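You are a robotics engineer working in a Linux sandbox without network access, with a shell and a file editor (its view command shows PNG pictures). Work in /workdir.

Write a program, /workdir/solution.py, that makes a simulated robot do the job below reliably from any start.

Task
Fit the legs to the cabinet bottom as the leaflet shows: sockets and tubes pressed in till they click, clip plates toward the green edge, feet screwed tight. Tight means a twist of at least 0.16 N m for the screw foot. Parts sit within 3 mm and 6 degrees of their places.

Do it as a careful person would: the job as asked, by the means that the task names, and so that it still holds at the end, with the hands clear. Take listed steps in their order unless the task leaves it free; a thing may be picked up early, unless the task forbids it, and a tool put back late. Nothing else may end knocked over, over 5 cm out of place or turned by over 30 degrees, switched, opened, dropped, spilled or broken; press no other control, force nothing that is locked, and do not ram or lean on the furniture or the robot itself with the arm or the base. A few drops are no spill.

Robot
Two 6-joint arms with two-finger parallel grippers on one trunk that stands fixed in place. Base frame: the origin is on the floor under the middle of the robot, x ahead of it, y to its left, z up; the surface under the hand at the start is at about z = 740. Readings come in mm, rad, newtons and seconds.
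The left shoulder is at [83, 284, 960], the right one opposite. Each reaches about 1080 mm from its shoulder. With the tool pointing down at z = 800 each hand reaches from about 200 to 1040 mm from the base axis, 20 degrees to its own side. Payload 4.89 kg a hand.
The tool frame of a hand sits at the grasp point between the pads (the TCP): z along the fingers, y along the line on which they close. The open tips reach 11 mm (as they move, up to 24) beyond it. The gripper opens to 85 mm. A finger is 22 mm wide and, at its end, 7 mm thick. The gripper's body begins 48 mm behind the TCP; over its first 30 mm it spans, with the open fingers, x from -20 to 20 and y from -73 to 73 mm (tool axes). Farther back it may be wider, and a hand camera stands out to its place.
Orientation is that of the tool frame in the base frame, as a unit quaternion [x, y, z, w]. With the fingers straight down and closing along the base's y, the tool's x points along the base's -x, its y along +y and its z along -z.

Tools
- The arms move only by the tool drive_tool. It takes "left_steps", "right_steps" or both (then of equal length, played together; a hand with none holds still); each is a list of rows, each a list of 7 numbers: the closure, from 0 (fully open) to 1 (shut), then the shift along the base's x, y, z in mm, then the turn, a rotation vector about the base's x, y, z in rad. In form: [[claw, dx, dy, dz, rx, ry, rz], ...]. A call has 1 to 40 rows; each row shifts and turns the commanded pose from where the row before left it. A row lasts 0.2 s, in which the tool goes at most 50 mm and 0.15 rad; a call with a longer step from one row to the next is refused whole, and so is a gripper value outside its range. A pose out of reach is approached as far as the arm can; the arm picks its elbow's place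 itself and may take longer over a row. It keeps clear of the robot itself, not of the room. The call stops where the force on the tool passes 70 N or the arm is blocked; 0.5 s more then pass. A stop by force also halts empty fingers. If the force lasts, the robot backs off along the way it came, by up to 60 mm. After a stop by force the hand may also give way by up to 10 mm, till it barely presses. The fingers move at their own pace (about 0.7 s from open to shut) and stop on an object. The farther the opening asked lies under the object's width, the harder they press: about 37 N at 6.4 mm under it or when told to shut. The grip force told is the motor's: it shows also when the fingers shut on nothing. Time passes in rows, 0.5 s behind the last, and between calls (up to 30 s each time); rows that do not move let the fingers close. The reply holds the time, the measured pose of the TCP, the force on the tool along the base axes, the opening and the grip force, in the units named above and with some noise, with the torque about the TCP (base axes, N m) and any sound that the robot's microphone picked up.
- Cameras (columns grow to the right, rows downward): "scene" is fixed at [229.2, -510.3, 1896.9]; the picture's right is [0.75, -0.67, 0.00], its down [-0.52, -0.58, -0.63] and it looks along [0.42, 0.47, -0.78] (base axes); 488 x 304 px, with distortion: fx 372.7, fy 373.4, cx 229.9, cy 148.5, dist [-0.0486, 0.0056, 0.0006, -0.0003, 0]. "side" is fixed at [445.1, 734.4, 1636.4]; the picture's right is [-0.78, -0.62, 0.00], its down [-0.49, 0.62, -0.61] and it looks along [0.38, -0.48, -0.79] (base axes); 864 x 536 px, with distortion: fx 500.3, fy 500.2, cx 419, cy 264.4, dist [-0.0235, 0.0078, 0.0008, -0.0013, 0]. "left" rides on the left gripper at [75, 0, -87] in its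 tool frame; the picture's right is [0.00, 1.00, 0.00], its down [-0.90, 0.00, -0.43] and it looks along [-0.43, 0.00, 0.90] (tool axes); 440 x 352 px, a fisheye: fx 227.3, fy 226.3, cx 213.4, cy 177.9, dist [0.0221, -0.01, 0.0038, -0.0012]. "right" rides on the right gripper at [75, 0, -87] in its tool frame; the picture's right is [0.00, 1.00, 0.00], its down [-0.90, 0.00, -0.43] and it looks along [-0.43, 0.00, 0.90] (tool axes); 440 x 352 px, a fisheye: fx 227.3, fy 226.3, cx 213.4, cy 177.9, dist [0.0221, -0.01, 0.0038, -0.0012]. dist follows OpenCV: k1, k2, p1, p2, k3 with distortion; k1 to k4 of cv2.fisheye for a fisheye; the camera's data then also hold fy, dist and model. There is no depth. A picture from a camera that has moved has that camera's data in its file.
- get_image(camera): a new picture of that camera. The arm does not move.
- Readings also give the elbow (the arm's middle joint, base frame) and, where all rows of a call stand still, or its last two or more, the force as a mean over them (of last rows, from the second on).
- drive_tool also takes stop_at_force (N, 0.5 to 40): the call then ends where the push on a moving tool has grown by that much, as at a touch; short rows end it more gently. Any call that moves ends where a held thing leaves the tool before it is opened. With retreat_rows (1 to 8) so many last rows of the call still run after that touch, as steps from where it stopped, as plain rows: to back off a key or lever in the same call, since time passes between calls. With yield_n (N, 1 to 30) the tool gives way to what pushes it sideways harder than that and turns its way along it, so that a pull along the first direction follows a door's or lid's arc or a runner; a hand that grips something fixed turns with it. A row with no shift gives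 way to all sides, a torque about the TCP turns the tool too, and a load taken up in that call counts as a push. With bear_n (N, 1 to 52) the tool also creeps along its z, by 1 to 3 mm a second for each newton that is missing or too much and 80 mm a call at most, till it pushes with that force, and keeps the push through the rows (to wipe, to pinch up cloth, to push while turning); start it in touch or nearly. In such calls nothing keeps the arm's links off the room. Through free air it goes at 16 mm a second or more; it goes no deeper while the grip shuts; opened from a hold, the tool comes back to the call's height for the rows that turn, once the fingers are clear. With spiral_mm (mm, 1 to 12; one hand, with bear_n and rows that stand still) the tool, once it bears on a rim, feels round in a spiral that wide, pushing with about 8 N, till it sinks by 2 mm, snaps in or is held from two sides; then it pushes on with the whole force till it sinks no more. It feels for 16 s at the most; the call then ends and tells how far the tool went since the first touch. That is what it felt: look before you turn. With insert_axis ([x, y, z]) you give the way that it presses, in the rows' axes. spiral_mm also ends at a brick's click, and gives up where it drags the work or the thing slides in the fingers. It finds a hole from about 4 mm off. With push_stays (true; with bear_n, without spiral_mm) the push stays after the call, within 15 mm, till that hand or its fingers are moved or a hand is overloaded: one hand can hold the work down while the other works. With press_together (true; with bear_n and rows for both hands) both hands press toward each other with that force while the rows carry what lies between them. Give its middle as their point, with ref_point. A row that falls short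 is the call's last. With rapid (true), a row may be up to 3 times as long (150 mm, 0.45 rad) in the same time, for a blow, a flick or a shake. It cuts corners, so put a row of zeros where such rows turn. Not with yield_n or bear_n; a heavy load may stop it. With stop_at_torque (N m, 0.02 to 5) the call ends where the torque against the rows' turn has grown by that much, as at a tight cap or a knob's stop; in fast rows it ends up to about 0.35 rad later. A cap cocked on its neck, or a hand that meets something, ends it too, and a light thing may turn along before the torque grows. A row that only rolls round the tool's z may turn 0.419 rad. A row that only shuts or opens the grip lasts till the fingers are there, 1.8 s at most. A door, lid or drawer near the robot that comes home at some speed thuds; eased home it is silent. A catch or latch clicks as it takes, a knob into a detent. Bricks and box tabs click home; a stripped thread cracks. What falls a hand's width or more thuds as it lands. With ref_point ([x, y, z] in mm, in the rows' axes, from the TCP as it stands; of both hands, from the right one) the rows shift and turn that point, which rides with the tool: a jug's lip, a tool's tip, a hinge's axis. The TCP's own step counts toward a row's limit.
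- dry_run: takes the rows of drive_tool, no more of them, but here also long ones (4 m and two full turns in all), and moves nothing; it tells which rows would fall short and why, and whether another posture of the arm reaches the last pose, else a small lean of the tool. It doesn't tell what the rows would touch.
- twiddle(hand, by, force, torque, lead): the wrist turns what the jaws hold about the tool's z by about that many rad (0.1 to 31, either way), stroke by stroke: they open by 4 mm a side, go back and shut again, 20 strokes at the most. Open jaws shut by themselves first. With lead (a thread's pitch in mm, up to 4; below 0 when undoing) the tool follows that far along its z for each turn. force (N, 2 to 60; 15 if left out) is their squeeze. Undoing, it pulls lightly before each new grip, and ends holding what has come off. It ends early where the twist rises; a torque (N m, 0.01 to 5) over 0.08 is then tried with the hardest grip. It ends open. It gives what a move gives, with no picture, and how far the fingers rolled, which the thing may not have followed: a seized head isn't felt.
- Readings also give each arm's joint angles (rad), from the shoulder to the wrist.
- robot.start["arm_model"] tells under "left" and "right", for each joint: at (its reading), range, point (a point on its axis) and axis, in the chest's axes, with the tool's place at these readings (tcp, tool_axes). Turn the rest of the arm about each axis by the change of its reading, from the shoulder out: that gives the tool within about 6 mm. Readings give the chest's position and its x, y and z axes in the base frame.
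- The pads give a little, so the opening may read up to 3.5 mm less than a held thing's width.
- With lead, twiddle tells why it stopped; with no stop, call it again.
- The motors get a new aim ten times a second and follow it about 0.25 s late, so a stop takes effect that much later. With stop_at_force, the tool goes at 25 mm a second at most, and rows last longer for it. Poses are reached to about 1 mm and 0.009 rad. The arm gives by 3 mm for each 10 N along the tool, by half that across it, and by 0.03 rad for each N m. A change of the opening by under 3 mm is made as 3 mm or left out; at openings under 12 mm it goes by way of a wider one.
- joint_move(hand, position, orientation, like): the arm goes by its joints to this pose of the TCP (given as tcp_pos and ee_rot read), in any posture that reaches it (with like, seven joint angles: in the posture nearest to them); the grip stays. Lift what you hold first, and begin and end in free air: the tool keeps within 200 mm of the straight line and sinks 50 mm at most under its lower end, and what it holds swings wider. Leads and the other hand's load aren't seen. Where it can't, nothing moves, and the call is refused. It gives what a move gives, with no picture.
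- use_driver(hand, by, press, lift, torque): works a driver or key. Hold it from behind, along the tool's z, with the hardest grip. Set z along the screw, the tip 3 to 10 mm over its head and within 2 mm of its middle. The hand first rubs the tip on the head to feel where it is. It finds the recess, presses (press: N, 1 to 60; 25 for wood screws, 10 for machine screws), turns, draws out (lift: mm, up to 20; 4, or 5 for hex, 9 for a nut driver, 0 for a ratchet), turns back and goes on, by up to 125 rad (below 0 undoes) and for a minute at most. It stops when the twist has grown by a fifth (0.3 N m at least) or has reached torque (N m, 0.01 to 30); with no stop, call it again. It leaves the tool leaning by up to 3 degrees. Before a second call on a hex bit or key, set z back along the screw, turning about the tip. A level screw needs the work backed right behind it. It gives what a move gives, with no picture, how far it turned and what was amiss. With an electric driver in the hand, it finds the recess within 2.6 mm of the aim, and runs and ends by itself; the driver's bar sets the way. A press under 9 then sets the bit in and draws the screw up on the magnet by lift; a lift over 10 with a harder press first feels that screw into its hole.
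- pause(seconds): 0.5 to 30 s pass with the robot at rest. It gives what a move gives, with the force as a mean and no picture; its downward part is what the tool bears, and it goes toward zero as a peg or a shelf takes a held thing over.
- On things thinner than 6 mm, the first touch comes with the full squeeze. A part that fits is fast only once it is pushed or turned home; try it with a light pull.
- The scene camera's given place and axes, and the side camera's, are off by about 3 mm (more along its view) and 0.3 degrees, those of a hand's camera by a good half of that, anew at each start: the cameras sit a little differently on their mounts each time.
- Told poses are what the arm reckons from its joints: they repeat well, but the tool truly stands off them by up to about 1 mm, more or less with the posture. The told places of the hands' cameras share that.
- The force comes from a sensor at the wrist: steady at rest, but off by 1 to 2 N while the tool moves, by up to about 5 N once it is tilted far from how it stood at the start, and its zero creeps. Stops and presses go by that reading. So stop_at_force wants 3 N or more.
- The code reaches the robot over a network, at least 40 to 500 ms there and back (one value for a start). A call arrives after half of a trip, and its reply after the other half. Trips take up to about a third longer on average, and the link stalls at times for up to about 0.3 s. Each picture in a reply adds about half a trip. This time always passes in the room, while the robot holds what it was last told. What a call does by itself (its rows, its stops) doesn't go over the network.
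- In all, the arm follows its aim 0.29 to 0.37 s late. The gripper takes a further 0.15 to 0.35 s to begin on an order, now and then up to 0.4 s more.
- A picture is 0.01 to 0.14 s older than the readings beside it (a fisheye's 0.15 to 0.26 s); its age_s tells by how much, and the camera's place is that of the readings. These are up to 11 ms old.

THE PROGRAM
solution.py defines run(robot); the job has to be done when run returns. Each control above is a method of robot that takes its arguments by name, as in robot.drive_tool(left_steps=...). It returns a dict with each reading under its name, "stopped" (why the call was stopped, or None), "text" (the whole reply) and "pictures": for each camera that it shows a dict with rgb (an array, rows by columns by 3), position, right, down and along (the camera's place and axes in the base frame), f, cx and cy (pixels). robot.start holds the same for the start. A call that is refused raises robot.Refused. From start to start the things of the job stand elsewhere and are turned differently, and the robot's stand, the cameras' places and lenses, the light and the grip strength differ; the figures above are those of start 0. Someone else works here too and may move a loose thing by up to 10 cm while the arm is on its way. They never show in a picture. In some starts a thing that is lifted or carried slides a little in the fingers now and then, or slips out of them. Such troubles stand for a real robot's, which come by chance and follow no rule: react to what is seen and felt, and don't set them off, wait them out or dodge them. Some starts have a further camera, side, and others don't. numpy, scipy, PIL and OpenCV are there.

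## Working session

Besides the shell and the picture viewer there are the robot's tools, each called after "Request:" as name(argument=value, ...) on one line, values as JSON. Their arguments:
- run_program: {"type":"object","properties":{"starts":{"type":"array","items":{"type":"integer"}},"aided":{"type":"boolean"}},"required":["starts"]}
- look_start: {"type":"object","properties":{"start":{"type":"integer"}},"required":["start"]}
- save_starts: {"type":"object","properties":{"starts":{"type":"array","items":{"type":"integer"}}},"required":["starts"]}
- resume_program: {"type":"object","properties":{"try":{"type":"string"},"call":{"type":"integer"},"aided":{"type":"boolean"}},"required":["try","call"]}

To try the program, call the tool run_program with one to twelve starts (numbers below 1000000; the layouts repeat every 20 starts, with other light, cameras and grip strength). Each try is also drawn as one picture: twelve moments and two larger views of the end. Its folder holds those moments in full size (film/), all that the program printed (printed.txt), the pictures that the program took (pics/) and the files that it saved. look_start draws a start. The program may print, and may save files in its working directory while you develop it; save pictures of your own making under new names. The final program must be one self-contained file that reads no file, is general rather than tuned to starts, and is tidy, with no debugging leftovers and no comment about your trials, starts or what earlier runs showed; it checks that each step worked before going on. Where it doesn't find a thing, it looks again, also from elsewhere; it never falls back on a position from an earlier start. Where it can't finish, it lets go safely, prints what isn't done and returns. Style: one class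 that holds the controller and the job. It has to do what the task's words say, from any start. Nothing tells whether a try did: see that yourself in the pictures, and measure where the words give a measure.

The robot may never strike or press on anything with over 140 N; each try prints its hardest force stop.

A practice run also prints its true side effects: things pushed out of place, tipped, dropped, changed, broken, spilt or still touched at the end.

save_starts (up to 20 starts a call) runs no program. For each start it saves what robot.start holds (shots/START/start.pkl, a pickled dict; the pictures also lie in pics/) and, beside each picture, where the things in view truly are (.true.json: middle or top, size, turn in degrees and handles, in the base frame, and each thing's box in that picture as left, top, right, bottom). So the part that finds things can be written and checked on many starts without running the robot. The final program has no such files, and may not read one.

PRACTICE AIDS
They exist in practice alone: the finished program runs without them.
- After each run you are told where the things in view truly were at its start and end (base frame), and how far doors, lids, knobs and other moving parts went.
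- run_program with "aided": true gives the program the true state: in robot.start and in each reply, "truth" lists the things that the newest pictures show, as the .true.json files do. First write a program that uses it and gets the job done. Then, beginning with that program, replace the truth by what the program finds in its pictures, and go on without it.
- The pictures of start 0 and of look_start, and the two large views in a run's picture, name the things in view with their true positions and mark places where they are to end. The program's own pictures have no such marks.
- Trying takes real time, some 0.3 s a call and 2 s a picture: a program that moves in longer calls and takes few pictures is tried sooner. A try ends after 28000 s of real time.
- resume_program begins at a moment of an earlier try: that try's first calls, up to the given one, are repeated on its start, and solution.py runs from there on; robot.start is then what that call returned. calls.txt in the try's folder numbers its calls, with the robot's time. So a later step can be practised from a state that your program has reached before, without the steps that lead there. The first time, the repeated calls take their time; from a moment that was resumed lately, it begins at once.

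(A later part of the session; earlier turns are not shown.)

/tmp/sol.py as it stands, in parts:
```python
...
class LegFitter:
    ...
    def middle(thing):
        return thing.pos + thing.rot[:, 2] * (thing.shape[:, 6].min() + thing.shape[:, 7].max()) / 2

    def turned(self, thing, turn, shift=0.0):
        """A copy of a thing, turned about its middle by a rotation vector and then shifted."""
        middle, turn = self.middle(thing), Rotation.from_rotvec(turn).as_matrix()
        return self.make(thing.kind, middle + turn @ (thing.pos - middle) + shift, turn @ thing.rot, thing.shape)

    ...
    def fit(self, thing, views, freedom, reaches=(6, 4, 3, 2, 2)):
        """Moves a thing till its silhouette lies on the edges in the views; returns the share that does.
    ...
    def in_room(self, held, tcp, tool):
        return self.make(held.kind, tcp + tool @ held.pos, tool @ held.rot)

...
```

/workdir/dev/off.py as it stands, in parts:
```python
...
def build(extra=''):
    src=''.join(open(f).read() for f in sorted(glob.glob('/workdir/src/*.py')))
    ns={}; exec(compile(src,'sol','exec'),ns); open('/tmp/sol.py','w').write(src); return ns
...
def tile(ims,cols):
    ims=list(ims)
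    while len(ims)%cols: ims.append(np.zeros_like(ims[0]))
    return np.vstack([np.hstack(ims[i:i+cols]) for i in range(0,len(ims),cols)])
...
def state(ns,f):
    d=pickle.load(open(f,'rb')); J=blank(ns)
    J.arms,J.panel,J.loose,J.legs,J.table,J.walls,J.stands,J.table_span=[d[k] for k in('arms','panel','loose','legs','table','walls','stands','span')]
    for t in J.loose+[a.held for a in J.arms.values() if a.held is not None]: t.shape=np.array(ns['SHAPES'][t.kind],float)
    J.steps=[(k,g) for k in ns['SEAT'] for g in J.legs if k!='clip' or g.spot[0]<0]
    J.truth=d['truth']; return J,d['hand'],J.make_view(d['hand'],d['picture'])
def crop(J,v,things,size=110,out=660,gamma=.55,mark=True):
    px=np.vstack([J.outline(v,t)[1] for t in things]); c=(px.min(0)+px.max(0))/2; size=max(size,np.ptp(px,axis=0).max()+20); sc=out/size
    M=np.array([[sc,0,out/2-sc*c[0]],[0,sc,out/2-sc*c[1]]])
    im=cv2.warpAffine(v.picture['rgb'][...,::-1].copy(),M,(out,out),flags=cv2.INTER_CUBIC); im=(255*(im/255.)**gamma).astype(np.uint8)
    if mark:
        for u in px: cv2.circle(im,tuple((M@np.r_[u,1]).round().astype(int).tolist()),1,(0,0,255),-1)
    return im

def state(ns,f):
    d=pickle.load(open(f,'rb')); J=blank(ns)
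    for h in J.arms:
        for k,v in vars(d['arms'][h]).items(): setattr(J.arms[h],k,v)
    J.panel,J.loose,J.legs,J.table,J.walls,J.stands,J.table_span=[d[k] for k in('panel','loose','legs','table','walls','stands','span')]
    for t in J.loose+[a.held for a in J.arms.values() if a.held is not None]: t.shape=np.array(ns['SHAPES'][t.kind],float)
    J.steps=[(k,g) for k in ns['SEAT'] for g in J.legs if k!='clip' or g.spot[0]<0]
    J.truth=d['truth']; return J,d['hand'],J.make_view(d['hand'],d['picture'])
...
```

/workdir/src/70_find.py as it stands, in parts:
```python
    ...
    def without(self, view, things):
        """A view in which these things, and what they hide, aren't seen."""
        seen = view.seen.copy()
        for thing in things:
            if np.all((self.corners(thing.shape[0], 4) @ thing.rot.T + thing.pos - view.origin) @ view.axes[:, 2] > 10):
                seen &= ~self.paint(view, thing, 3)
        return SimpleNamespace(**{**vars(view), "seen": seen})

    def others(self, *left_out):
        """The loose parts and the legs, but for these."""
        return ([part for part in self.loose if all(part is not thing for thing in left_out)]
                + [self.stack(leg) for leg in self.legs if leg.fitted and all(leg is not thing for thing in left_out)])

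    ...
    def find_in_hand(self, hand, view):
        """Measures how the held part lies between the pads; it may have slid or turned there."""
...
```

View /workdir/runs/022_start26/film.png

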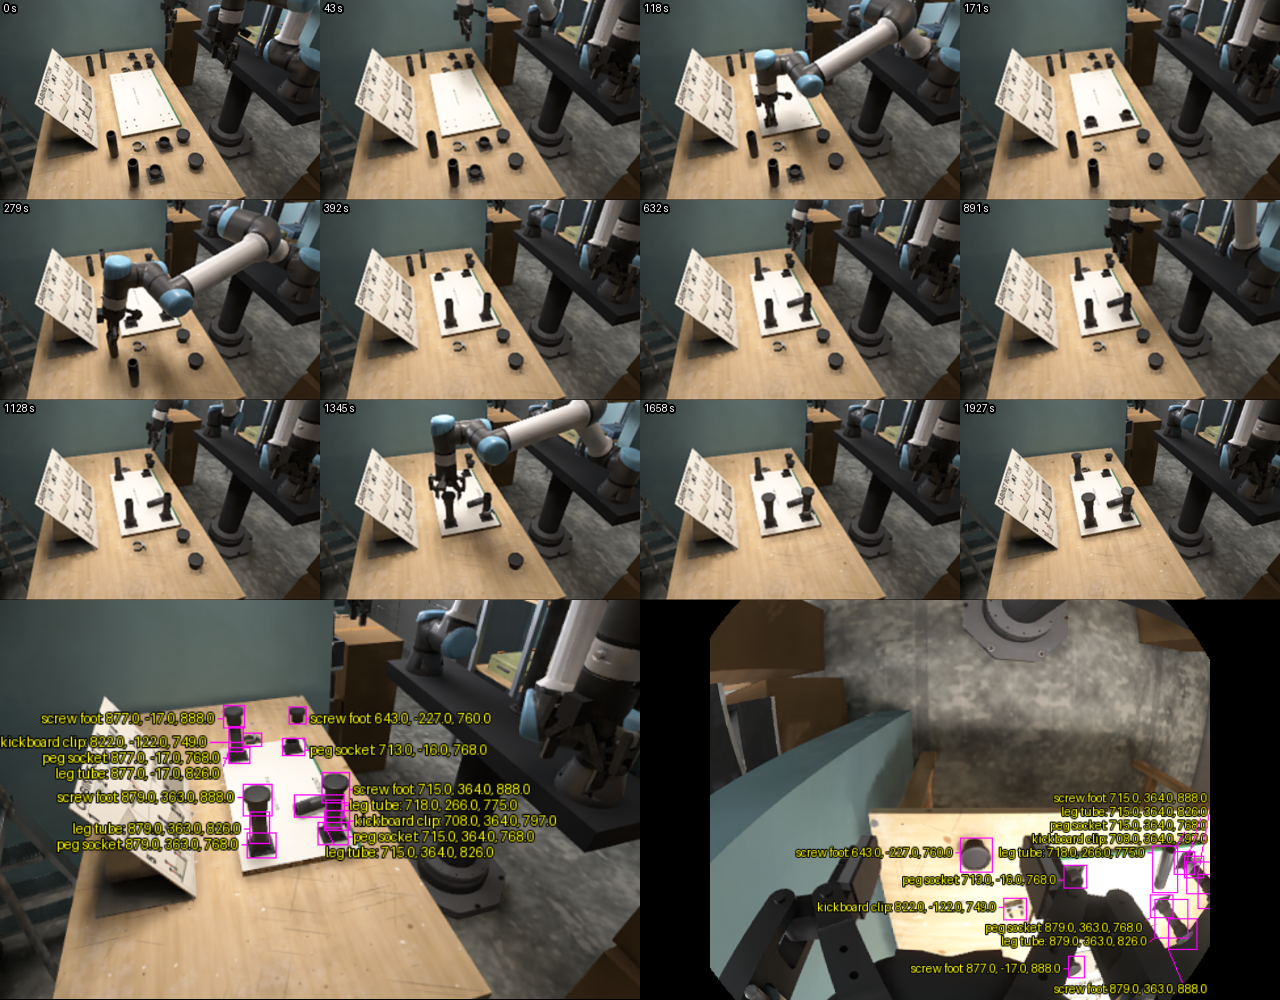

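```bash
cd /workdir; cat dev/off.py; cat src/20_see.py; sed -n '/^205 /,/^233 /p' runs/022_start26/calls.log | cut -c1-220
```

```text
import sys,pickle,glob,json,time
import numpy as np, cv2
from types import SimpleNamespace
from scipy.spatial.transform import Rotation
def build(extra=''):
    src=''.join(open(f).read() for f in sorted(glob.glob('/workdir/src/*.py')))
    ns={}; exec(compile(src,'sol','exec'),ns); open('/tmp/sol.py','w').write(src); return ns
def pic(f):
    r=pickle.load(open(f,'rb')); return list(r['pictures'].values())[0]
def draw(J,v,things,sc=2,col=(0,255,0)):
    im=cv2.resize(v.picture['rgb'][...,::-1].copy(),None,fx=sc,fy=sc,interpolation=cv2.INTER_CUBIC)
    im=(255*(im/255.)**.75).astype(np.uint8)
    for t in things:
        _,px,_=J.outline(v,t)
        for u in px:
            if np.all(np.abs(u)<2000): cv2.circle(im,tuple(((u+.5)*sc-.5).round().astype(int).tolist()),0 if sc<2 else 1,col,-1)
    return im
def tile(ims,cols):
    ims=list(ims)
    while len(ims)%cols: ims.append(np.zeros_like(ims[0]))
    return np.vstack([np.hstack(ims[i:i+cols]) for i in range(0,len(ims),cols)])
def blank(ns):
    L=ns['LegFitter']; J=L.__new__(L)
    J.arms={h:SimpleNamespace(mount=SimpleNamespace(pos=np.array([75,0,-87.]),rot=J.camera_axes(ns['CAMERA_MOUNT'])),opening=85.1,wood=np.array([200,170,130.])) for h in ('left','right')}
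    return J
SV=(1,2,3,6,8,9,12,13,15,16,19)
def truth(s):
    al={}
    for c in ('scene','side','left','right'):
        for t in json.load(open(f'/workdir/shots/{s}/pics/000_{c}.true.json'))['things']: al[t['name'],tuple(t['centre'])]=t
    return list(al.values())
def tmid(J,t):
    return J.middle(t)+(t.rot@[-6,0,0] if t.kind=='clip' else 0)
def surveyed(ns,s):
    J=blank(ns); J.table=740.; V=[]
    for h in ('left','right'):
        P=[pic(f'/workdir/runs/009_start{s}/{h}{i}.pkl') for i in range(5)]
        J.calibrate(h,[J.make_view(h,p) for p in P]); V+=[J.make_view(h,p) for p in P]
    ok=J.find_panel([V[0],V[5]]); J.p0=J.panel.pos.copy()
    J.nh=J.match_holes(V,np.array(list(ns['LEG_SPOTS'].values())),np.array([8,8,4,.02]),(14,8,4,3)); J.table=J.panel.pos[2]-18
    J.map_room(V)
    return J,V

def blank(ns,s=0):
    L=ns['LegFitter']
    if not hasattr(L,'take_aim'): L.take_aim=lambda s,h:None
    return L(SimpleNamespace(start=pickle.load(open(f'/workdir/shots/{s}/start.pkl','rb'))))
def world(ns,s):
    J=blank(ns,s); J.panel=J.make('panel',[794,175,758],np.eye(3)); J.table_span=np.array([[570,-421],[1269,775.]])
    J.walls=[J.make("wall",[920,y,740],np.eye(3),[(0,0,0,500,200,0,-300,1000)]) for y in (-421-ns['WALL_ROOM']-200,775+ns['WALL_ROOM']+200)]
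    import os
    if s in SV:
        if not os.path.exists(f'/tmp/st{s}.pkl'): pickle.dump(surveyed(ns,s)[0].stands,open(f'/tmp/st{s}.pkl','wb'))
        J.stands=pickle.load(open(f'/tmp/st{s}.pkl','rb'))
    for t in truth(s):
        for k in ns['SEAT']:
            if k in t['name']:
                R=J.about_z(np.radians(t['yaw']+90)); J.loose.append(J.make(k,np.r_[t['centre'][:2],740]+(R@[6,0,0] if k=='clip' else 0),R))
    return J
def state(ns,f):
    d=pickle.load(open(f,'rb')); J=blank(ns)
    J.arms,J.panel,J.loose,J.legs,J.table,J.walls,J.stands,J.table_span=[d[k] for k in('arms','panel','loose','legs','table','walls','stands','span')]
    for t in J.loose+[a.held for a in J.arms.values() if a.held is not None]: t.shape=np.array(ns['SHAPES'][t.kind],float)
    J.steps=[(k,g) for k in ns['SEAT'] for g in J.legs if k!='clip' or g.spot[0]<0]
    J.truth=d['truth']; return J,d['hand'],J.make_view(d['hand'],d['picture'])
def crop(J,v,things,size=110,out=660,gamma=.55,mark=True):
    px=np.vstack([J.outline(v,t)[1] for t in things]); c=(px.min(0)+px.max(0))/2; size=max(size,np.ptp(px,axis=0).max()+20); sc=out/size
    M=np.array([[sc,0,out/2-sc*c[0]],[0,sc,out/2-sc*c[1]]])
    im=cv2.warpAffine(v.picture['rgb'][...,::-1].copy(),M,(out,out),flags=cv2.INTER_CUBIC); im=(255*(im/255.)**gamma).astype(np.uint8)
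    if mark:
        for u in px: cv2.circle(im,tuple((M@np.r_[u,1]).round().astype(int).tolist()),1,(0,0,255),-1)
    return im

def state(ns,f):
    d=pickle.load(open(f,'rb')); J=blank(ns)
    for h in J.arms:
        for k,v in vars(d['arms'][h]).items(): setattr(J.arms[h],k,v)
    J.panel,J.loose,J.legs,J.table,J.walls,J.stands,J.table_span=[d[k] for k in('panel','loose','legs','table','walls','stands','span')]
    for t in J.loose+[a.held for a in J.arms.values() if a.held is not None]: t.shape=np.array(ns['SHAPES'][t.kind],float)
    J.steps=[(k,g) for k in ns['SEAT'] for g in J.legs if k!='clip' or g.spot[0]<0]
    J.truth=d['truth']; return J,d['hand'],J.make_view(d['hand'],d['picture'])
def looks(run): return sorted(glob.glob(f'/workdir/runs/{run}/look*.pkl'))
def first(ns,run):
    """first look and first survey replayed; returns J, views, truth"""
    F=looks(run); J=blank(ns); D=[pickle.load(open(f,'rb')) for f in F[:12]]
    V=[J.make_view(d['hand'],d['picture']) for d in D[:2]]
    J.ok=J.find_panel(V)
    if not J.ok: return J,V,[]
    J.map_room(V); J.span0=J.table_span.copy(); J.stands0=list(J.stands); J.dbg0=J.dbg
    if len(D)<12: return J,V,[]
    V=[]
    for h,dd in (('left',D[2:7]),('right',D[7:12])):
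        J.calibrate(h,[J.make_view(h,d['picture']) for d in dd]); V+=[J.make_view(h,d['picture']) for d in dd]
    J.place_panel(V,True); J.table=J.panel.pos[2]-18; J.map_room(V)
    return J,V,merged(D[2:])
def merged(D):
    T=[]
    for d in D[::-1]:
        for q in d['truth']:
            if not any(q['name']==o['name'] and np.linalg.norm(np.subtract(q['centre'],o['centre']))<6 for o in T): T.append(q)
    return [q for q in T if any(k in q['name'] for k in ('socket','tube','clip','foot'))]
def compare(J,found,T,tol=5):
    miss=[];left=list(found);errs=[]
    for q in T:
        c=[p for p in left if p.kind in q['name']]
        d=[np.linalg.norm(J.middle(p)+(p.rot@[-6.7,0,0] if p.kind=='clip' else 0)-q['centre']) for p in c]
        if d and min(d)<tol:
            p=c[int(np.argmin(d))]; left=[x for x in left if x is not p]; errs.append((p.kind,round(min(d),1),round(p.share,2),q['tilt'],round(float(np.degrees(np.arccos(np.clip(p.rot[2,2],-1,1)))))))
        else: miss.append((q['name'].split()[-1],q['centre'],q['tilt']))
    return errs,miss,[(p.kind,J.middle(p).round().tolist(),round(p.share,2),round(float(np.degrees(np.arccos(np.clip(p.rot[2,2],-1,1)))))) for p in left]
def dropped(ns,s,which):
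    F=looks(f'020_start{s}'); F=F[-20:-10] if which==0 else F[-10:]
    J,_,_=state(ns,F[-1]); V=[];D=[]
    for f in F:
        d=pickle.load(open(f,'rb')); J.arms[d['hand']].opening=d['arms'][d['hand']].opening; V.append(J.make_view(d['hand'],d['picture'])); D.append(d)
    J.surveyed=True; J.place_panel(V,False)
    return J,V,merged(D)
    # ------------------------------------------------------------------ pictures

    @staticmethod
    def camera_axes(picture):
        u, _, v = np.linalg.svd(np.array([picture["right"], picture["down"], picture["along"]], float).T)
        return u @ v

    def make_view(self, hand, picture):
        """Wraps a hand camera's picture with its calibrated place and the maps that the searches use."""
        arm = self.arms[hand]
        tool = self.camera_axes(picture) @ self.camera_axes(CAMERA_MOUNT).T
        tcp = np.asarray(picture["position"], float) - tool @ CAMERA_MOUNT["position"]
        view = SimpleNamespace(picture=picture, tool=tool, tcp=tcp, origin=tcp + tool @ arm.mount,
                               axes=self.camera_axes(picture))
        rgb = cv2.GaussianBlur(np.asarray(picture["rgb"], np.float32), (0, 0), 0.7)
        rows, columns = np.indices(rgb.shape[:2])
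        view.lit = np.hypot(columns - picture["cx"], rows - picture["cy"]) < 1.07 * picture["f"]
        view.seen = view.lit & ~self.paint(view, self.jaws(tcp, tool, arm.opening), 4)
        red, green, blue = np.moveaxis(rgb, 2, 0)
        white = np.percentile(red[view.seen], 99)
        woody = view.seen & (red > 1.25 * blue) & (red > green) & (red > 0.5 * white)
        clipped, level = red > 0.96 * white, 0.9 * white
        if (woody & ~clipped).sum() > 3000:
            arm.tint = np.median(rgb[woody & ~clipped] / red[woody & ~clipped, None], axis=0)
            level = min(level, np.median(red[woody]))
        red, green, blue = np.moveaxis(rgb / np.float32(level * arm.tint), 2, 0)
        view.light = (red + green) / 2
        view.warm = (1.45 * red - blue) / 0.45
        view.wood = np.where(clipped, blue < 1.08 * green, (blue < 1.15 * red) & (red > 0.45) & (green < 1.1 * red))
        view.green = (green > 1.3 * red) & (green > 0.93 * blue) & (green > 0.3)
        bare = np.maximum((view.warm - 0.25) / 0.35, (view.light - 0.95) / 0.15)
        view.solid = np.clip(1 - bare, 0, 1)
        return view

    @staticmethod
    def project(view, points):
        lens, local = view.picture, (points - view.origin) @ view.axes
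        radius = np.maximum(np.hypot(local[..., 0], local[..., 1]), 1e-9)
        angle = np.arctan2(radius, local[..., 2])
        bent = angle * np.polyval([*lens["dist"][3::-1], 1], np.minimum(angle, 1.3) ** 2)
        return local[..., :2] * (bent / radius)[..., None] * [lens["f"], lens["fy"]] + [lens["cx"], lens["cy"]]

    @staticmethod
    def on_level(view, pixels, height):
        """Where the rays through these pixels meet a level plane."""
        lens = view.picture
        flat = (pixels - [lens["cx"], lens["cy"]]) / [lens["f"], lens["fy"]]
        bent = angle = np.maximum(np.linalg.norm(flat, axis=-1, keepdims=True), 1e-9)
        for _ in range(6):
            angle = bent / np.polyval([*lens["dist"][3::-1], 1], angle ** 2)
        rays = np.concatenate([flat * np.sin(angle) / bent, np.cos(angle)], -1) @ view.axes.T
        return view.origin + rays * (height - view.origin[2]) / np.minimum(rays[..., 2:], -1e-3)

    @staticmethod
    def sample(image, pixels):
        grid = pixels.reshape(len(pixels), -1, 2).astype(np.float32)
        values = cv2.remap(np.asarray(image, np.float32), grid[..., 0], grid[..., 1], cv2.INTER_LINEAR)
        return values.reshape(pixels.shape[:-1])

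    def paint(self, view, thing, margin):
        """The pixels that a thing covers, widened by a margin."""
        mask = np.zeros(view.lit.shape, np.uint8)
        for box in thing.shape:
            corners = self.corners(box, 16)
            bottom, top = np.split(corners, 2)
            points = np.vstack([corners, (bottom + top) / 2]) @ thing.rot.T + thing.pos
            cv2.fillConvexPoly(mask, cv2.convexHull(self.project(view, points).round().astype(np.int32)), 1)
        return cv2.dilate(mask, cv2.getStructuringElement(cv2.MORPH_ELLIPSE, (2 * margin + 1,) * 2)) > 0

    def outline(self, view, thing):
        """Points on a thing's silhouette, about 3 pixels apart, with their pixels and outward normals."""
        eye = (view.origin - thing.pos) @ thing.rot
        ahead = (self.middle(thing) - view.origin) @ thing.rot
        ahead /= np.linalg.norm(ahead)
        across = np.cross(view.axes[:, 1] @ thing.rot, ahead)
        across /= np.linalg.norm(across)
        basis = np.stack([across, np.cross(ahead, across), ahead], 1)

        def flatten(points):
            local = (points - eye) @ basis
            return view.picture["f"] * local[:, :2] / np.maximum(local[:, 2:], 1.0)

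        points, tangents, owners, hulls = [], [], [], []
        for number, box in enumerate(thing.shape):
            corners = self.corners(box)
            ring = corners[cv2.convexHull(flatten(corners).astype(np.float32), returnPoints=False)[:, 0]]
            flat = flatten(ring)
            edges, steps = np.roll(flat, -1, 0) - flat, np.roll(ring, -1, 0) - ring
            lengths = np.maximum(np.linalg.norm(edges, axis=1), 1e-6)
            normals = np.stack([edges[:, 1], -edges[:, 0]], 1) / lengths[:, None]
            hulls.append((normals, (normals * flat).sum(1)))
            ends = np.cumsum(lengths)
            marks = np.arange(1.5, ends[-1], max(3.0, ends[-1] / 400))
            edge = np.searchsorted(ends, marks)
            points.append(ring[edge] + steps[edge] * (1 - (ends[edge] - marks) / lengths[edge])[:, None])
            tangents.append(steps[edge] / lengths[edge, None])
            owners.append(np.full(len(edge), number))
        points, tangents, owners = np.vstack(points), np.vstack(tangents), np.concatenate(owners)
        flat, keep = flatten(points), np.ones(len(points), bool)
        for number, (normals, offsets) in enumerate(hulls):
            keep &= (owners == number) | ((flat @ normals.T - offsets).max(1) > np.where(owners < number, -0.3, 0.3))
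        return self.edge_marks(view, thing, points[keep], tangents[keep])

    def clip_edges(self, view, clip):
        """Like outline, for a flat clip: its top may be as bright as the ground, so only its dark sides count."""
        eye, (bottom, top) = (view.origin - clip.pos) @ clip.rot, clip.shape[0, 6:]
        corners, rise = np.column_stack([CLIP_CONTOUR, np.full(len(CLIP_CONTOUR), bottom)]), (top - bottom) * UP
        sides = np.roll(corners, -1, 0) - corners
        facing = (np.cross(sides, UP) * (eye - corners)).sum(1) > 0
        strokes = [stroke for corner, side in zip(corners[facing], sides[facing])
                   for stroke in ((corner, side), (corner + side + rise, -side))]
        strokes += [(corner + rise, -rise) if after else (corner, rise)
                    for corner, before, after in zip(corners, np.roll(facing, 1), facing) if before != after]
        counts = [max(round(np.linalg.norm(way) / 2), 1) for _, way in strokes]
        points = np.array([start + way * (i + 0.5) / n for (start, way), n in zip(strokes, counts) for i in range(n)])
        tangents = np.repeat([way / np.linalg.norm(way) for _, way in strokes], counts, 0)
        sight = ((eye - points) * ((top - points[:, 2:]) / np.maximum(eye[2] - points[:, 2:], top)))[:, None]
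        apart, skew = corners - points[:, None], np.cross(sight, sides)[..., 2] + 1e-9
        far, along = np.cross(apart, sides)[..., 2] / skew, np.cross(apart, sight)[..., 2] / skew
        shown = ~np.any((far > 0.02) & (far < 1) & (along > 0) & (along < 1), 1)
        return self.edge_marks(view, clip, points[shown], -tangents[shown])

    def edge_marks(self, view, thing, points, tangents):
        """Points on a thing's edges in the room and in a view, and the normals there from dark to light."""
        points, tangents = points @ thing.rot.T + thing.pos, tangents @ thing.rot.T
        pixels = self.project(view, points)
        along = self.project(view, points + 0.1 * tangents) - pixels
        return points, pixels, np.stack([along[:, 1], -along[:, 0]], 1) / np.linalg.norm(along, axis=1)[:, None]

    def find_edges(self, image, pixels, normals, reach):
        """For each outline point the way along its normal to the best step from dark to light, and its size."""
        steps = np.arange(-reach - 1.5, reach + 1.6, 0.5)
        profiles = self.sample(image, pixels[:, None] + steps[:, None] * normals[:, None])
        rise, where = profiles[:, 4:] - profiles[:, :-4], steps[2:-2]
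        peaks = (rise[:, 1:-1] >= rise[:, :-2]) & (rise[:, 1:-1] > rise[:, 2:])
        best = (rise[:, 1:-1] * peaks * np.exp(-0.5 * (where[1:-1] / reach) ** 2)).argmax(1)
        row = np.arange(len(best))
        before, peak, after = rise[row, best], rise[row, best + 1], rise[row, best + 2]
        shift = 0.25 * (after - before) / np.maximum(2 * peak - before - after, 1e-6)
        return where[best + 1] + np.clip(shift, -0.5, 0.5), peak * peaks[row, best]

    def fit(self, thing, views, freedom, reaches=(6, 4, 3, 2, 2)):
        """Moves a thing till its silhouette lies on the edges in the views; returns the share that does.

        Each row of freedom is a way that it may move (shift, turn), as large as that move is likely to be."""
        freedom = np.asarray(freedom, float)
        total, share = np.zeros(len(freedom) + 1), 0.0
        edges = self.clip_edges if thing.kind == "clip" and thing.rot[2, 2] > 0.75 else self.outline
        for reach in reaches:
            centre = self.middle(thing)
            slopes, misses, sizes, count = [], [], [], 0
            for view in views:
                points, pixels, normals = edges(view, thing)
                seen, count = self.sample(view.seen, pixels) > 0.99, count + len(points)
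                if seen.sum() < 8:
                    continue
                points, pixels, normals = points[seen], pixels[seen], normals[seen]
                miss, size = self.find_edges(view.light, pixels, normals, reach)
                moves = freedom[:, None, :3] + np.cross(freedom[:, None, 3:], points - centre)
                slope = ((self.project(view, points + 0.01 * moves) - pixels) * normals).sum(2).T / 0.01
                slopes.append(np.column_stack([slope, np.full(len(slope), EDGE_BIAS)]))
                misses.append(miss - total[-1] * EDGE_BIAS)
                sizes.append(size)
            if not slopes:
                return 0.0
            slope, miss, size = np.vstack(slopes), np.concatenate(misses), np.concatenate(sizes)
            trust, step = np.clip((size - 0.03) / 0.1, 0, 1), np.zeros(len(total))
            for width in (reach, reach / 2, reach / 4):
                weight = trust / (1 + ((miss - slope @ step) / width) ** 2) ** 2
                step = np.linalg.solve(slope.T * weight @ slope + np.eye(len(total)), slope.T * weight @ miss - total)
            total += step
            move = step[:-1] @ freedom
            turn = Rotation.from_rotvec(move[3:]).as_matrix()
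            thing.pos, thing.rot = centre + turn @ (thing.pos - centre) + move[:3], turn @ thing.rot
            share = float(trust @ np.exp(-((miss - slope @ step) / 0.9) ** 2) / max(len(miss), 0.35 * count))
        return share

    def calibrate(self, hand, views):
        """Finds how the camera sits on the hand from where its pictures show the open fingertips."""
        arm, first = self.arms[hand], views[0]
        tips, links = (self.jaws(first.tcp, first.tool, arm.opening) for _ in range(2))
        tips.shape, links.shape = tips.shape[:4], links.shape[4:]
        seen = first.lit & ~self.paint(first, links, 10)
        stack = [SimpleNamespace(**{**vars(first), "seen": seen, "light": view.light}) for view in views]
        share = self.fit(tips, stack, 2.0 * np.eye(6)[:3], (12, 8, 5, 3, 2, 2))
        if share > 0.4:
            arm.mount = (first.origin - tips.pos) @ first.tool
        self.dbg = tips, stack[0]
        return share

205 PICK tube right w 33.5 [10. 30.] share 0.78 moved [ 1.1 -0.4 -0.3] err [ 0.4 -0.4  0.5] yaw 0.0 tilt 0.0/0
206 491.5 r 4  [1002.0, -129.8, 892.8] [10.4, -30.0, 0.1] F [-0.3, -0.1, -1.4] T -0.01 w 60.1 0.0 
207 495.3 r 16 {'stop_at_force': 4.0} [1029.1, -125.6, 845.0] [9.9, -30.0, -0.0] F [-0.1, -0.4, -1.2] T 0.02 w 60.1 0.1 
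208 497.2 r 3  [1029.1, -125.5, 845.2] [10.0, -30.0, -0.1] F [-0.2, -0.4, -1.1] T 0.01 w 33.5 48.6 
209 498.6 r 4  [1028.9, -125.2, 869.9] [9.9, -30.0, -0.0] F [-0.1, -0.2, -2.0] T -0.02 w 33.5 48.4 
210 503.8 r 22  [685.1, 54.1, 911.0] [19.6, -30.1, -0.3] F [-0.2, -0.2, -1.6] T -0.01 w 33.5 48.9 
211 HAND tube share 0.61 moved [15.4  5.2 -2.9] [  3.9 -11.    0.1] err [ 4.1  1.6 -4. ] yaw -0.0 tilt 11.6/0 | prior err [0.3 0.5 0.2] yaw -0.0 tilt 0.1/0
211 LEG front right share 0.84 moved [ 0.5 -0.3 -0.1] at [713.2 -15.5 758.6] lean [0. 0.]
212 506.2 r 8  [715.9, -15.0, 915.4] [19.8, -18.3, -0.1] F [0.1, 0.0, -1.2] T -0.01 w 33.5 48.6 
213 508.3 r 7 {'stop_at_force': 4.0} [717.2, -15.3, 902.2] [19.8, -18.3, -0.1] F [0.3, -0.3, -1.1] T 0.01 w 33.5 48.8 
214 511.2 r 11 {'stop_at_force': 4.0} [716.8, -14.9, 892.3] [19.8, -18.3, -0.1] F [0.0, -0.4, -0.8] T 0.0 w 33.5 48.8 
215 512.3 r 7 {'stop_at_force': 4.0} [716.9, -14.8, 892.3] [19.8, -18.3, -0.1] F [0.4, -0.4, -0.4] T 0.01 w 33.5 48.3 ['stopped in row 3 (right hand): the force on the tool changed by as much as ']
216 513.6 r 16 {'stop_at_force': 4.0} [716.9, -14.7, 892.3] [19.8, -18.3, -0.1] F [0.5, -0.5, -0.5] T 0.01 w 33.5 48.8 ['stopped in row 4 (right hand): the force on the tool changed by as much as ']
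217 516.3 r 10 {'bear_n': 50.0} [720.9, -11.2, 882.0] [20.1, -20.3, -0.4] F [8.6, 8.1, 44.2] T 0.06 w 33.5 48.5 
217 SET tube front right rim False click False off [4.4 3.6 7.7]
218 517.8 r 4  [712.1, -19.1, 888.0] [19.4, -16.6, 0.4] F [0.4, -0.4, -1.3] T -0.01 w 33.5 49.4 
219 519.2 r 4  [716.9, -14.4, 915.6] [19.4, -18.1, -0.1] F [0.3, -0.4, -1.4] T -0.02 w 33.5 49.2 
219 SETBACK the tube stuck on its way down
220 520.9 r 5  [691.5, 56.3, 916.0] [19.3, -18.4, 0.1] F [0.0, -0.3, -1.1] T 0.0 w 33.5 48.4 
221 HAND tube share 0.63 moved [-7.  -3.  -9.1] [-1.6  4.1  0. ] err [  0.2   0.2 -22.5] yaw -0.0 tilt 4.6/17 | prior err [  2.8   1.4 -13.3] yaw -0.0 tilt 0.4/17
221 LEG front right share 0.61 moved [-0.5  0.2 -0.1] at [712.7 -15.3 758.7] lean [0. 0.]
222 523.5 r 8  [714.7, -14.1, 925.3] [19.4, -22.5, -0.2] F [-0.1, -0.1, -1.4] T 0.0 w 33.2 49.1 
223 525.6 r 7 {'stop_at_force': 4.0} [714.8, -14.4, 911.8] [19.2, -22.9, 0.2] F [0.1, -0.4, -1.1] T 0.01 w 33.2 49.2 
224 528.4 r 11 {'stop_at_force': 4.0} [714.9, -14.3, 901.8] [19.2, -22.9, 0.2] F [0.1, 0.0, -0.8] T -0.01 w 33.2 49.1 
225 530.5 r 7 {'stop_at_force': 4.0} [715.0, -14.2, 888.5] [19.2, -22.9, 0.2] F [0.1, -0.3, -0.9] T 0.01 w 33.2 48.8 
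226 532.7 r 13 {'stop_at_force': 4.0} [714.8, -14.1, 883.3] [19.2, -22.9, 0.2] F [0.4, -0.1, -0.3] T 0.0 w 33.2 49.0 ['stopped in row 8 (right hand): the force on the tool changed by as much as ']
227 535.4 r 10 {'bear_n': 50.0} [720.4, -12.7, 876.8] [19.2, -25.1, 0.2] F [11.9, 4.5, 44.1] T 0.01 w 33.2 48.6 
227 SET tube front right rim False click False off [ 6.   1.9 -7.1]
228 538.0 r 3  [721.1, -12.7, 876.6] [19.1, -25.0, 0.4] F [0.2, -0.1, -0.9] T -0.02 w 50.8 0.1 
229 539.6 r 5  [694.6, -21.2, 895.5] [19.3, -22.9, -0.2] F [0.1, -0.3, -0.8] T -0.02 w 50.8 0.0 
230 541.1 r 4  [700.3, -19.9, 921.8] [19.5, -25.2, -0.2] F [-0.3, 0.2, -1.0] T -0.05 w 50.8 0.0 
231 543.8 r 10  [683.2, -15.8, 939.9] [0.3, -14.9, -0.1] F [0.5, -0.4, -0.3] T 0.0 w 50.8 0.0 
232 545.6 r 3  [683.2, -15.8, 939.9] [0.3, -14.9, -0.1] F [0.6, -0.7, -0.6] T 0.02 w 84.9 0.0 
233 CHECK tube share 0.30 NONE
```

```bash
cd /workdir; cat > /tmp/f1.py <<'EOF'
import sys; sys.path.insert(0,'/workdir/dev')
from off import *
ns=build()
ims=[]
for f in ('022_start26/look0211','022_start26/look0191'):
    J,h,v=state(ns,f'/workdir/runs/{f}.pkl')
    exp=J.in_room(J.arms[h].held,v.tcp,v.tool)
    J.note=lambda *a: print(a[2])
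    best=J.find_in_hand(h,v)
    ims+=[crop(J,v,[exp],out=500,gamma=.8,mark=False),crop(J,v,[exp],out=500,gamma=.8),crop(J,v,[best],out=500,gamma=.8)]
    x, y, z = v.tool.T
    swing = 0.06 * np.r_[np.cross(y, J.middle(exp) - v.tcp), y]
    slides = np.array([np.r_[3 * x, 0, 0, 0], np.r_[3 * z, 0, 0, 0], swing])
    play = [np.r_[0.3 * y, 0, 0, 0], np.r_[0, 0, 0, 0.003 * x], np.r_[0, 0, 0, exp.rot[:,2]*.005]]
    vv=J.without(v,J.others())
    for start in (0 * swing, *(2.5 * slides), *(-2.5 * slides)):
      for R in ((10, 6, 4, 3, 2, 2),(4,3,2,2)):
        part = J.turned(exp, start[3:], start[:3])
        share = J.fit(part, [vv], [*slides, *play], R)
        print(R[0],round(share,2),(part.pos-exp.pos).round(1),np.degrees(np.arccos(part.rot[:,2]@exp.rot[:,2])).round(1),end=' | ')
      print()
cv2.imwrite('/tmp/a.png',tile(ims,3))
EOF
python3 /tmp/f1.py
```

```text
0.605740190999099
10 0.46 [ 0.4 -0.   1.6] 0.4 | 4 0.46 [ 0.4 -0.   1.6] 0.4 | 
10 0.61 [15.4  5.2 -2.9] 11.6 | 4 0.57 [14.6  5.  -3.1] 11.0 | 
10 0.41 [ 4.6  1.5 -4.9] 1.0 | 4 0.41 [ 4.6  1.5 -4.9] 1.0 | 
10 0.45 [13.1  4.5 -4.4] 7.6 | 4 0.26 [-4.5 -1.8 -3.2] 4.9 | 
10 0.48 [11.7  4.2  0.5] 4.5 | 4 0.47 [9.4 3.3 0.6] 2.8 | 
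10 0.46 [ 0.3 -0.1  1.8] 0.5 | 4 0.34 [ 2.5  0.7 -1.5] 1.8 | 
10 0.62 [13.3  4.5  2.1] 9.7 | 4 0.62 [13.4  4.5  2.1] 9.7 | 
0.7886542983571554
10 0.79 [ 0.4 -0.2  1.6] 0.9 | 4 0.79 [ 0.3 -0.2  1.6] 0.9 | 
10 0.79 [ 4.8  0.3 -4.3] 4.8 | 4 0.79 [ 4.8  0.3 -4.3] 4.9 | 
10 0.75 [ 5.1  0.4 -5. ] 3.4 | 4 0.76 [ 5.1  0.4 -5. ] 3.4 | 
10 0.78 [ 0.2 -0.2  1.5] 0.3 | 4 0.73 [ 4.7  0.3 -4.5] 3.3 | 
10 0.76 [ 0.3 -0.2  1.4] 0.3 | 4 0.52 [2.  0.  4.8] 0.7 | 
10 0.8 [ 0.2 -0.2  1.7] 1.5 | 4 0.78 [ 0.2 -0.2  1.8] 1.4 | 
10 0.8 [ 0.5 -0.2  1.7] 1.5 | 4 0.77 [4.7 0.4 1.6] 4.6 | 
```

View /tmp/a.png

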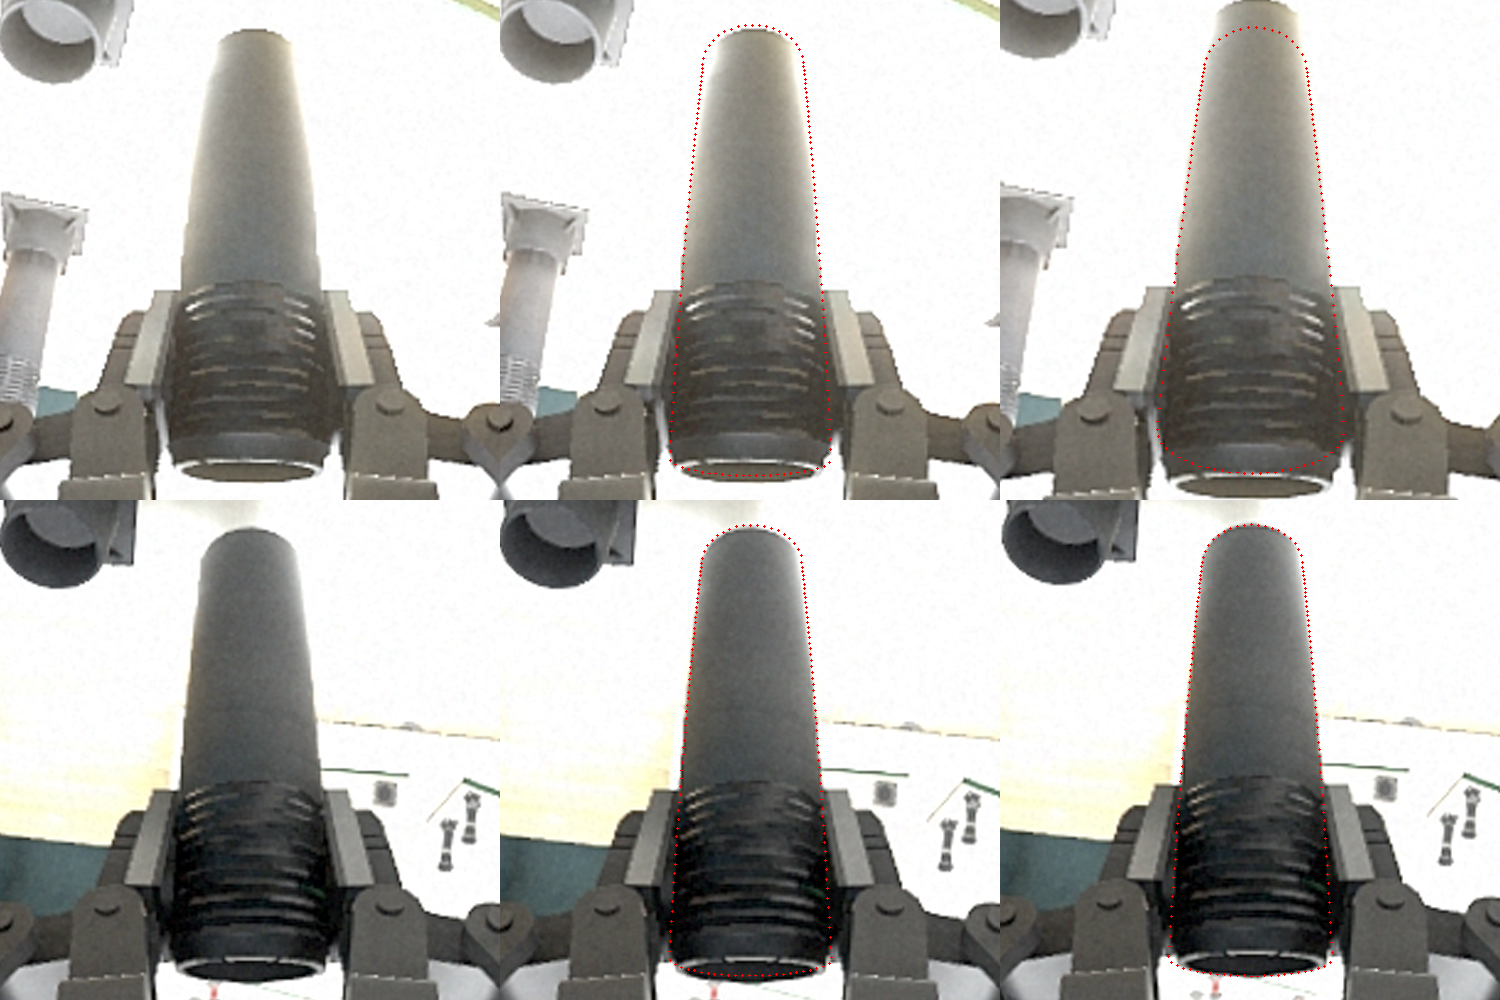

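```bash
cd /workdir; grep -hE '^[0-9]+ HAND' runs/01[0-9]_*/calls.log runs/022*/calls.log | wc -l; for f in runs/01[2-9]_*/calls.log runs/022*/calls.log; do grep -E '^[0-9]+ HAND' $f | python3 -c "
import sys,re
for l in sys.stdin:
    m=re.findall(r'err \[([^\]]*)\] yaw (\S+) tilt ([\d.]+)/(\d+)',l)
    if len(m)<2: print('$f'[5:16],l.strip()[:150]); continue
    e=[[float(x) for x in a[0].split()] for a in m]
    if max(abs(x) for x in e[1])>3 or max(abs(x) for x in e[0])>3.2 or abs(float(m[1][2])-int(m[1][3]))>2.5 or abs(float(m[0][2])-int(m[0][3]))>3: print('$f'[5:16],l.strip()[:200])
"; done | head -50
```

```text
246
014_start0/ 173 HAND foot share 0.86 moved [ 0.1  0.  -3.3] [-0.3  1.9 -0. ] err [-0.5  0.7  0.1] yaw 0.0 tilt 2.0/0 | prior err [-1.3  0.5  3.3] yaw 0.0 tilt 0.4/0
015_start22 204 HAND tube share 0.85 moved [-0.4 -0.   2.5] [ 0.1 -0.5  0. ] err [-1.2  1.3  3.3] yaw -0.0 tilt 0.3/0 | prior err [-0.3  1.4  0.8] yaw 0.0 tilt 0.2/0
015_start22 272 HAND clip share 0.40 moved [-0.7  2.   3.2] [4.6 1.5 0.1] err [-1.4  1.7  4.7] yaw 0.4 tilt 5.0/0 | prior err [-0.9  0.4  1.5] yaw 0.3 tilt 0.1/0
015_start23 539 HAND foot share 0.86 moved [  1.4   0.4 -13.4] [ 0.4 -1.1  0. ] err [-0.5  0.   0.9] yaw -0.0 tilt 1.3/3 | prior err [-1.5 -0.2 14.3] yaw 0.0 tilt 0.2/3
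015_start26 364 HAND tube share 0.65 moved [14.2  4.6  2.5] [  3.4 -10.    0. ] err [4.6 1.7 1.7] yaw -0.0 tilt 10.7/1 | prior err [1.1 0.8 0.3] yaw -0.0 tilt 0.2/1
015_start26 397 HAND tube share 0.70 moved [-5.9 -2.4  0.7] [-1.4  3.8  0. ] err [2.9 0.6 1.1] yaw 0.0 tilt 4.2/11 | prior err [4.8 1.5 0.6] yaw -0.0 tilt 0.3/11
015_start27 229 HAND clip share 0.25 moved [-0.3  0.8  4.6] [ 3.8  1.2 -0. ] err [-0.8 -0.1  6.2] yaw 1.4 tilt 3.8/0 | prior err [-0.7 -0.3  1.6] yaw 1.5 tilt 0.1/0
015_start27 279 HAND clip share 0.24 moved [-0.3  0.8  4.7] [3.8 1.2 0. ] err [-0.5 -0.2  6.6] yaw 1.7 tilt 4.3/0 | prior err [-0.4 -0.4  1.9] yaw 1.7 tilt 0.3/0
015_start27 329 HAND clip share 0.27 moved [-0.3  0.8  4.6] [3.7 1.2 0. ] err [-0.8 -0.3  6.3] yaw 0.5 tilt 3.8/0 | prior err [-0.7 -0.5  1.7] yaw 0.5 tilt 0.1/0
015_start27 379 HAND clip share 0.26 moved [-0.2  0.7  4.6] [3.5 1.1 0. ] err [-0.7 -0.1  6.3] yaw 0.7 tilt 3.9/1 | prior err [-0.7 -0.2  1.7] yaw 0.7 tilt 0.4/1
015_start27 381 HAND clip share 0.26 moved [-0.2  0.6  4.5] [3.5 1.1 0. ] err [ 0.2 -0.6  5.9] yaw 0.2 tilt 3.6/1 | prior err [ 0.2 -0.6  1.4] yaw 0.2 tilt 0.2/1
015_start27 431 HAND clip share 0.25 moved [-0.1  0.6  4.5] [3.4 1.1 0. ] err [-0.6  0.4  6. ] yaw 0.4 tilt 3.7/1 | prior err [-0.7  0.3  1.5] yaw 0.4 tilt 0.2/1
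015_start27 481 HAND clip share 0.26 moved [-0.2  0.6  4.6] [3.4 1.1 0. ] err [-0.5 -0.   6. ] yaw 0.7 tilt 3.9/1 | prior err [-0.5 -0.1  1.4] yaw 0.7 tilt 0.3/1
015_start27 531 HAND clip share 0.24 moved [-0.1  0.5  4.4] [3.4 1.1 0. ] err [0.2 0.2 5.8] yaw 0.5 tilt 3.6/1 | prior err [0.1 0.2 1.4] yaw 0.5 tilt 0.1/1
015_start27 533 HAND clip share 0.25 moved [-0.1  0.5  4.4] [3.3 1.  0. ] err [0.2 0.2 5.9] yaw 0.5 tilt 3.6/1 | prior err [0.1 0.2 1.5] yaw 0.5 tilt 0.1/1
015_start27 583 HAND clip share 0.26 moved [-0.1  0.5  4.6] [3.2 1.  0. ] err [-0.3 -0.4  6.2] yaw 0.4 tilt 3.6/1 | prior err [-0.4 -0.4  1.6] yaw 0.3 tilt 0.2/1
015_start27 633 HAND clip share 0.26 moved [-0.1  0.6  4.6] [3.  1.  0.1] err [-0.6 -0.4  6.2] yaw -0.3 tilt 3.1/1 | prior err [-0.7 -0.6  1.6] yaw -0.3 tilt 0.2/1
015_start27 683 HAND clip share 0.25 moved [-0.1  0.5  4.6] [2.9 0.9 0. ] err [-0.1  0.   6.4] yaw -0.3 tilt 3.2/1 | prior err [-0.2 -0.1  1.8] yaw -0.4 tilt 0.2/1
015_start27 685 HAND clip share 0.25 moved [-0.1  0.6  4.7] [3.  0.9 0.1] err [-0.1  0.1  6.5] yaw -0.3 tilt 3.3/1 | prior err [-0.2 -0.1  1.8] yaw -0.4 tilt 0.2/1
015_start27 735 HAND clip share 0.25 moved [-0.   0.5  4.6] [2.9 0.9 0. ] err [-0.2  0.5  6.4] yaw -0.4 tilt 3.2/1 | prior err [-0.3  0.5  1.8] yaw -0.4 tilt 0.1/1
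015_start27 785 HAND clip share 0.24 moved [-0.   0.4  4.5] [2.8 0.9 0. ] err [-0.6 -0.3  6. ] yaw -0.3 tilt 3.0/1 | prior err [-0.8 -0.3  1.5] yaw -0.4 tilt 0.2/1
015_start27 835 HAND clip share 0.24 moved [-0.   0.4  4.5] [2.8 0.9 0.1] err [-0.2  0.3  6. ] yaw 0.4 tilt 3.1/2 | prior err [-0.3  0.4  1.5] yaw 0.4 tilt 0.4/2
015_start27 837 HAND clip share 0.25 moved [-0.   0.5  4.6] [2.9 0.9 0.1] err [-0.2  0.4  6.1] yaw 0.4 tilt 3.2/2 | prior err [-0.3  0.4  1.5] yaw 0.4 tilt 0.4/2
015_start28 237 HAND clip share 0.37 moved [-0.2  0.4  1.4] [-1.8 -0.5 -0. ] err [-0.9  0.8  3.5] yaw 1.3 tilt 1.9/0 | prior err [-0.6  0.1  2.1] yaw 1.4 tilt 0.2/0
015_start31 261 HAND clip share 0.33 moved [-0.3  0.9  2.2] [-2.4 -0.8  0. ] err [-0.4  0.7  3.7] yaw 0.5 tilt 2.2/0 | prior err [ 0.1 -0.6  1.5] yaw 0.5 tilt 0.3/0
015_start31 310 HAND clip share 0.82 moved [ -3.5   0.  -11.1] [-0.1  4.5 -0. ] err [ 1.5 -0.4  2.2] yaw 0.1 tilt 4.1/5 | prior err [ 4.2 -0.4 12.9] yaw 0.1 tilt 0.4/5
015_start32 97 HAND socket share 0.96 moved [ 2.1 -0.  -5.1] [-0.2 -1.  14.5] err [ 0.6 -1.2  0.9] yaw -0.5 tilt 0.8/0 | prior err [-1.2 -1.2  6. ] yaw -15.0 tilt 0.2/0
015_start32 185 HAND tube share 0.93 moved [ 0.4  0.1 -4.1] [ 0.1 -1.1  0. ] err [-1.9 -1.   1.6] yaw 0.0 tilt 0.9/0 | prior err [-1.2 -1.   5.7] yaw 0.0 tilt 0.2/0
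015_start32 272 HAND clip share 0.44 moved [ 0.2 -0.   1.8] [ 0.2 -0.7 -0.1] err [1.  0.9 3.4] yaw -0.0 tilt 0.6/0 | prior err [0.9 1.  1.7] yaw 0.1 tilt 0.3/0
022_start21 237 HAND tube share 0.80 moved [ 0.2  0.1 -2.2] [ 0.1 -0.3 -0. ] err [-0.1 -0.2  3. ] yaw -0.0 tilt 0.5/0 | prior err [ 0.1 -0.1  5.2] yaw 0.0 tilt 0.2/0
022_start26 211 HAND tube share 0.61 moved [15.4  5.2 -2.9] [  3.9 -11.    0.1] err [ 4.1  1.6 -4. ] yaw -0.0 tilt 11.6/0 | prior err [0.3 0.5 0.2] yaw -0.0 tilt 0.1/0
022_start26 221 HAND tube share 0.63 moved [-7.  -3.  -9.1] [-1.6  4.1  0. ] err [  0.2   0.2 -22.5] yaw -0.0 tilt 4.6/17 | prior err [  2.8   1.4 -13.3] yaw -0.0 tilt 0.4/17
```

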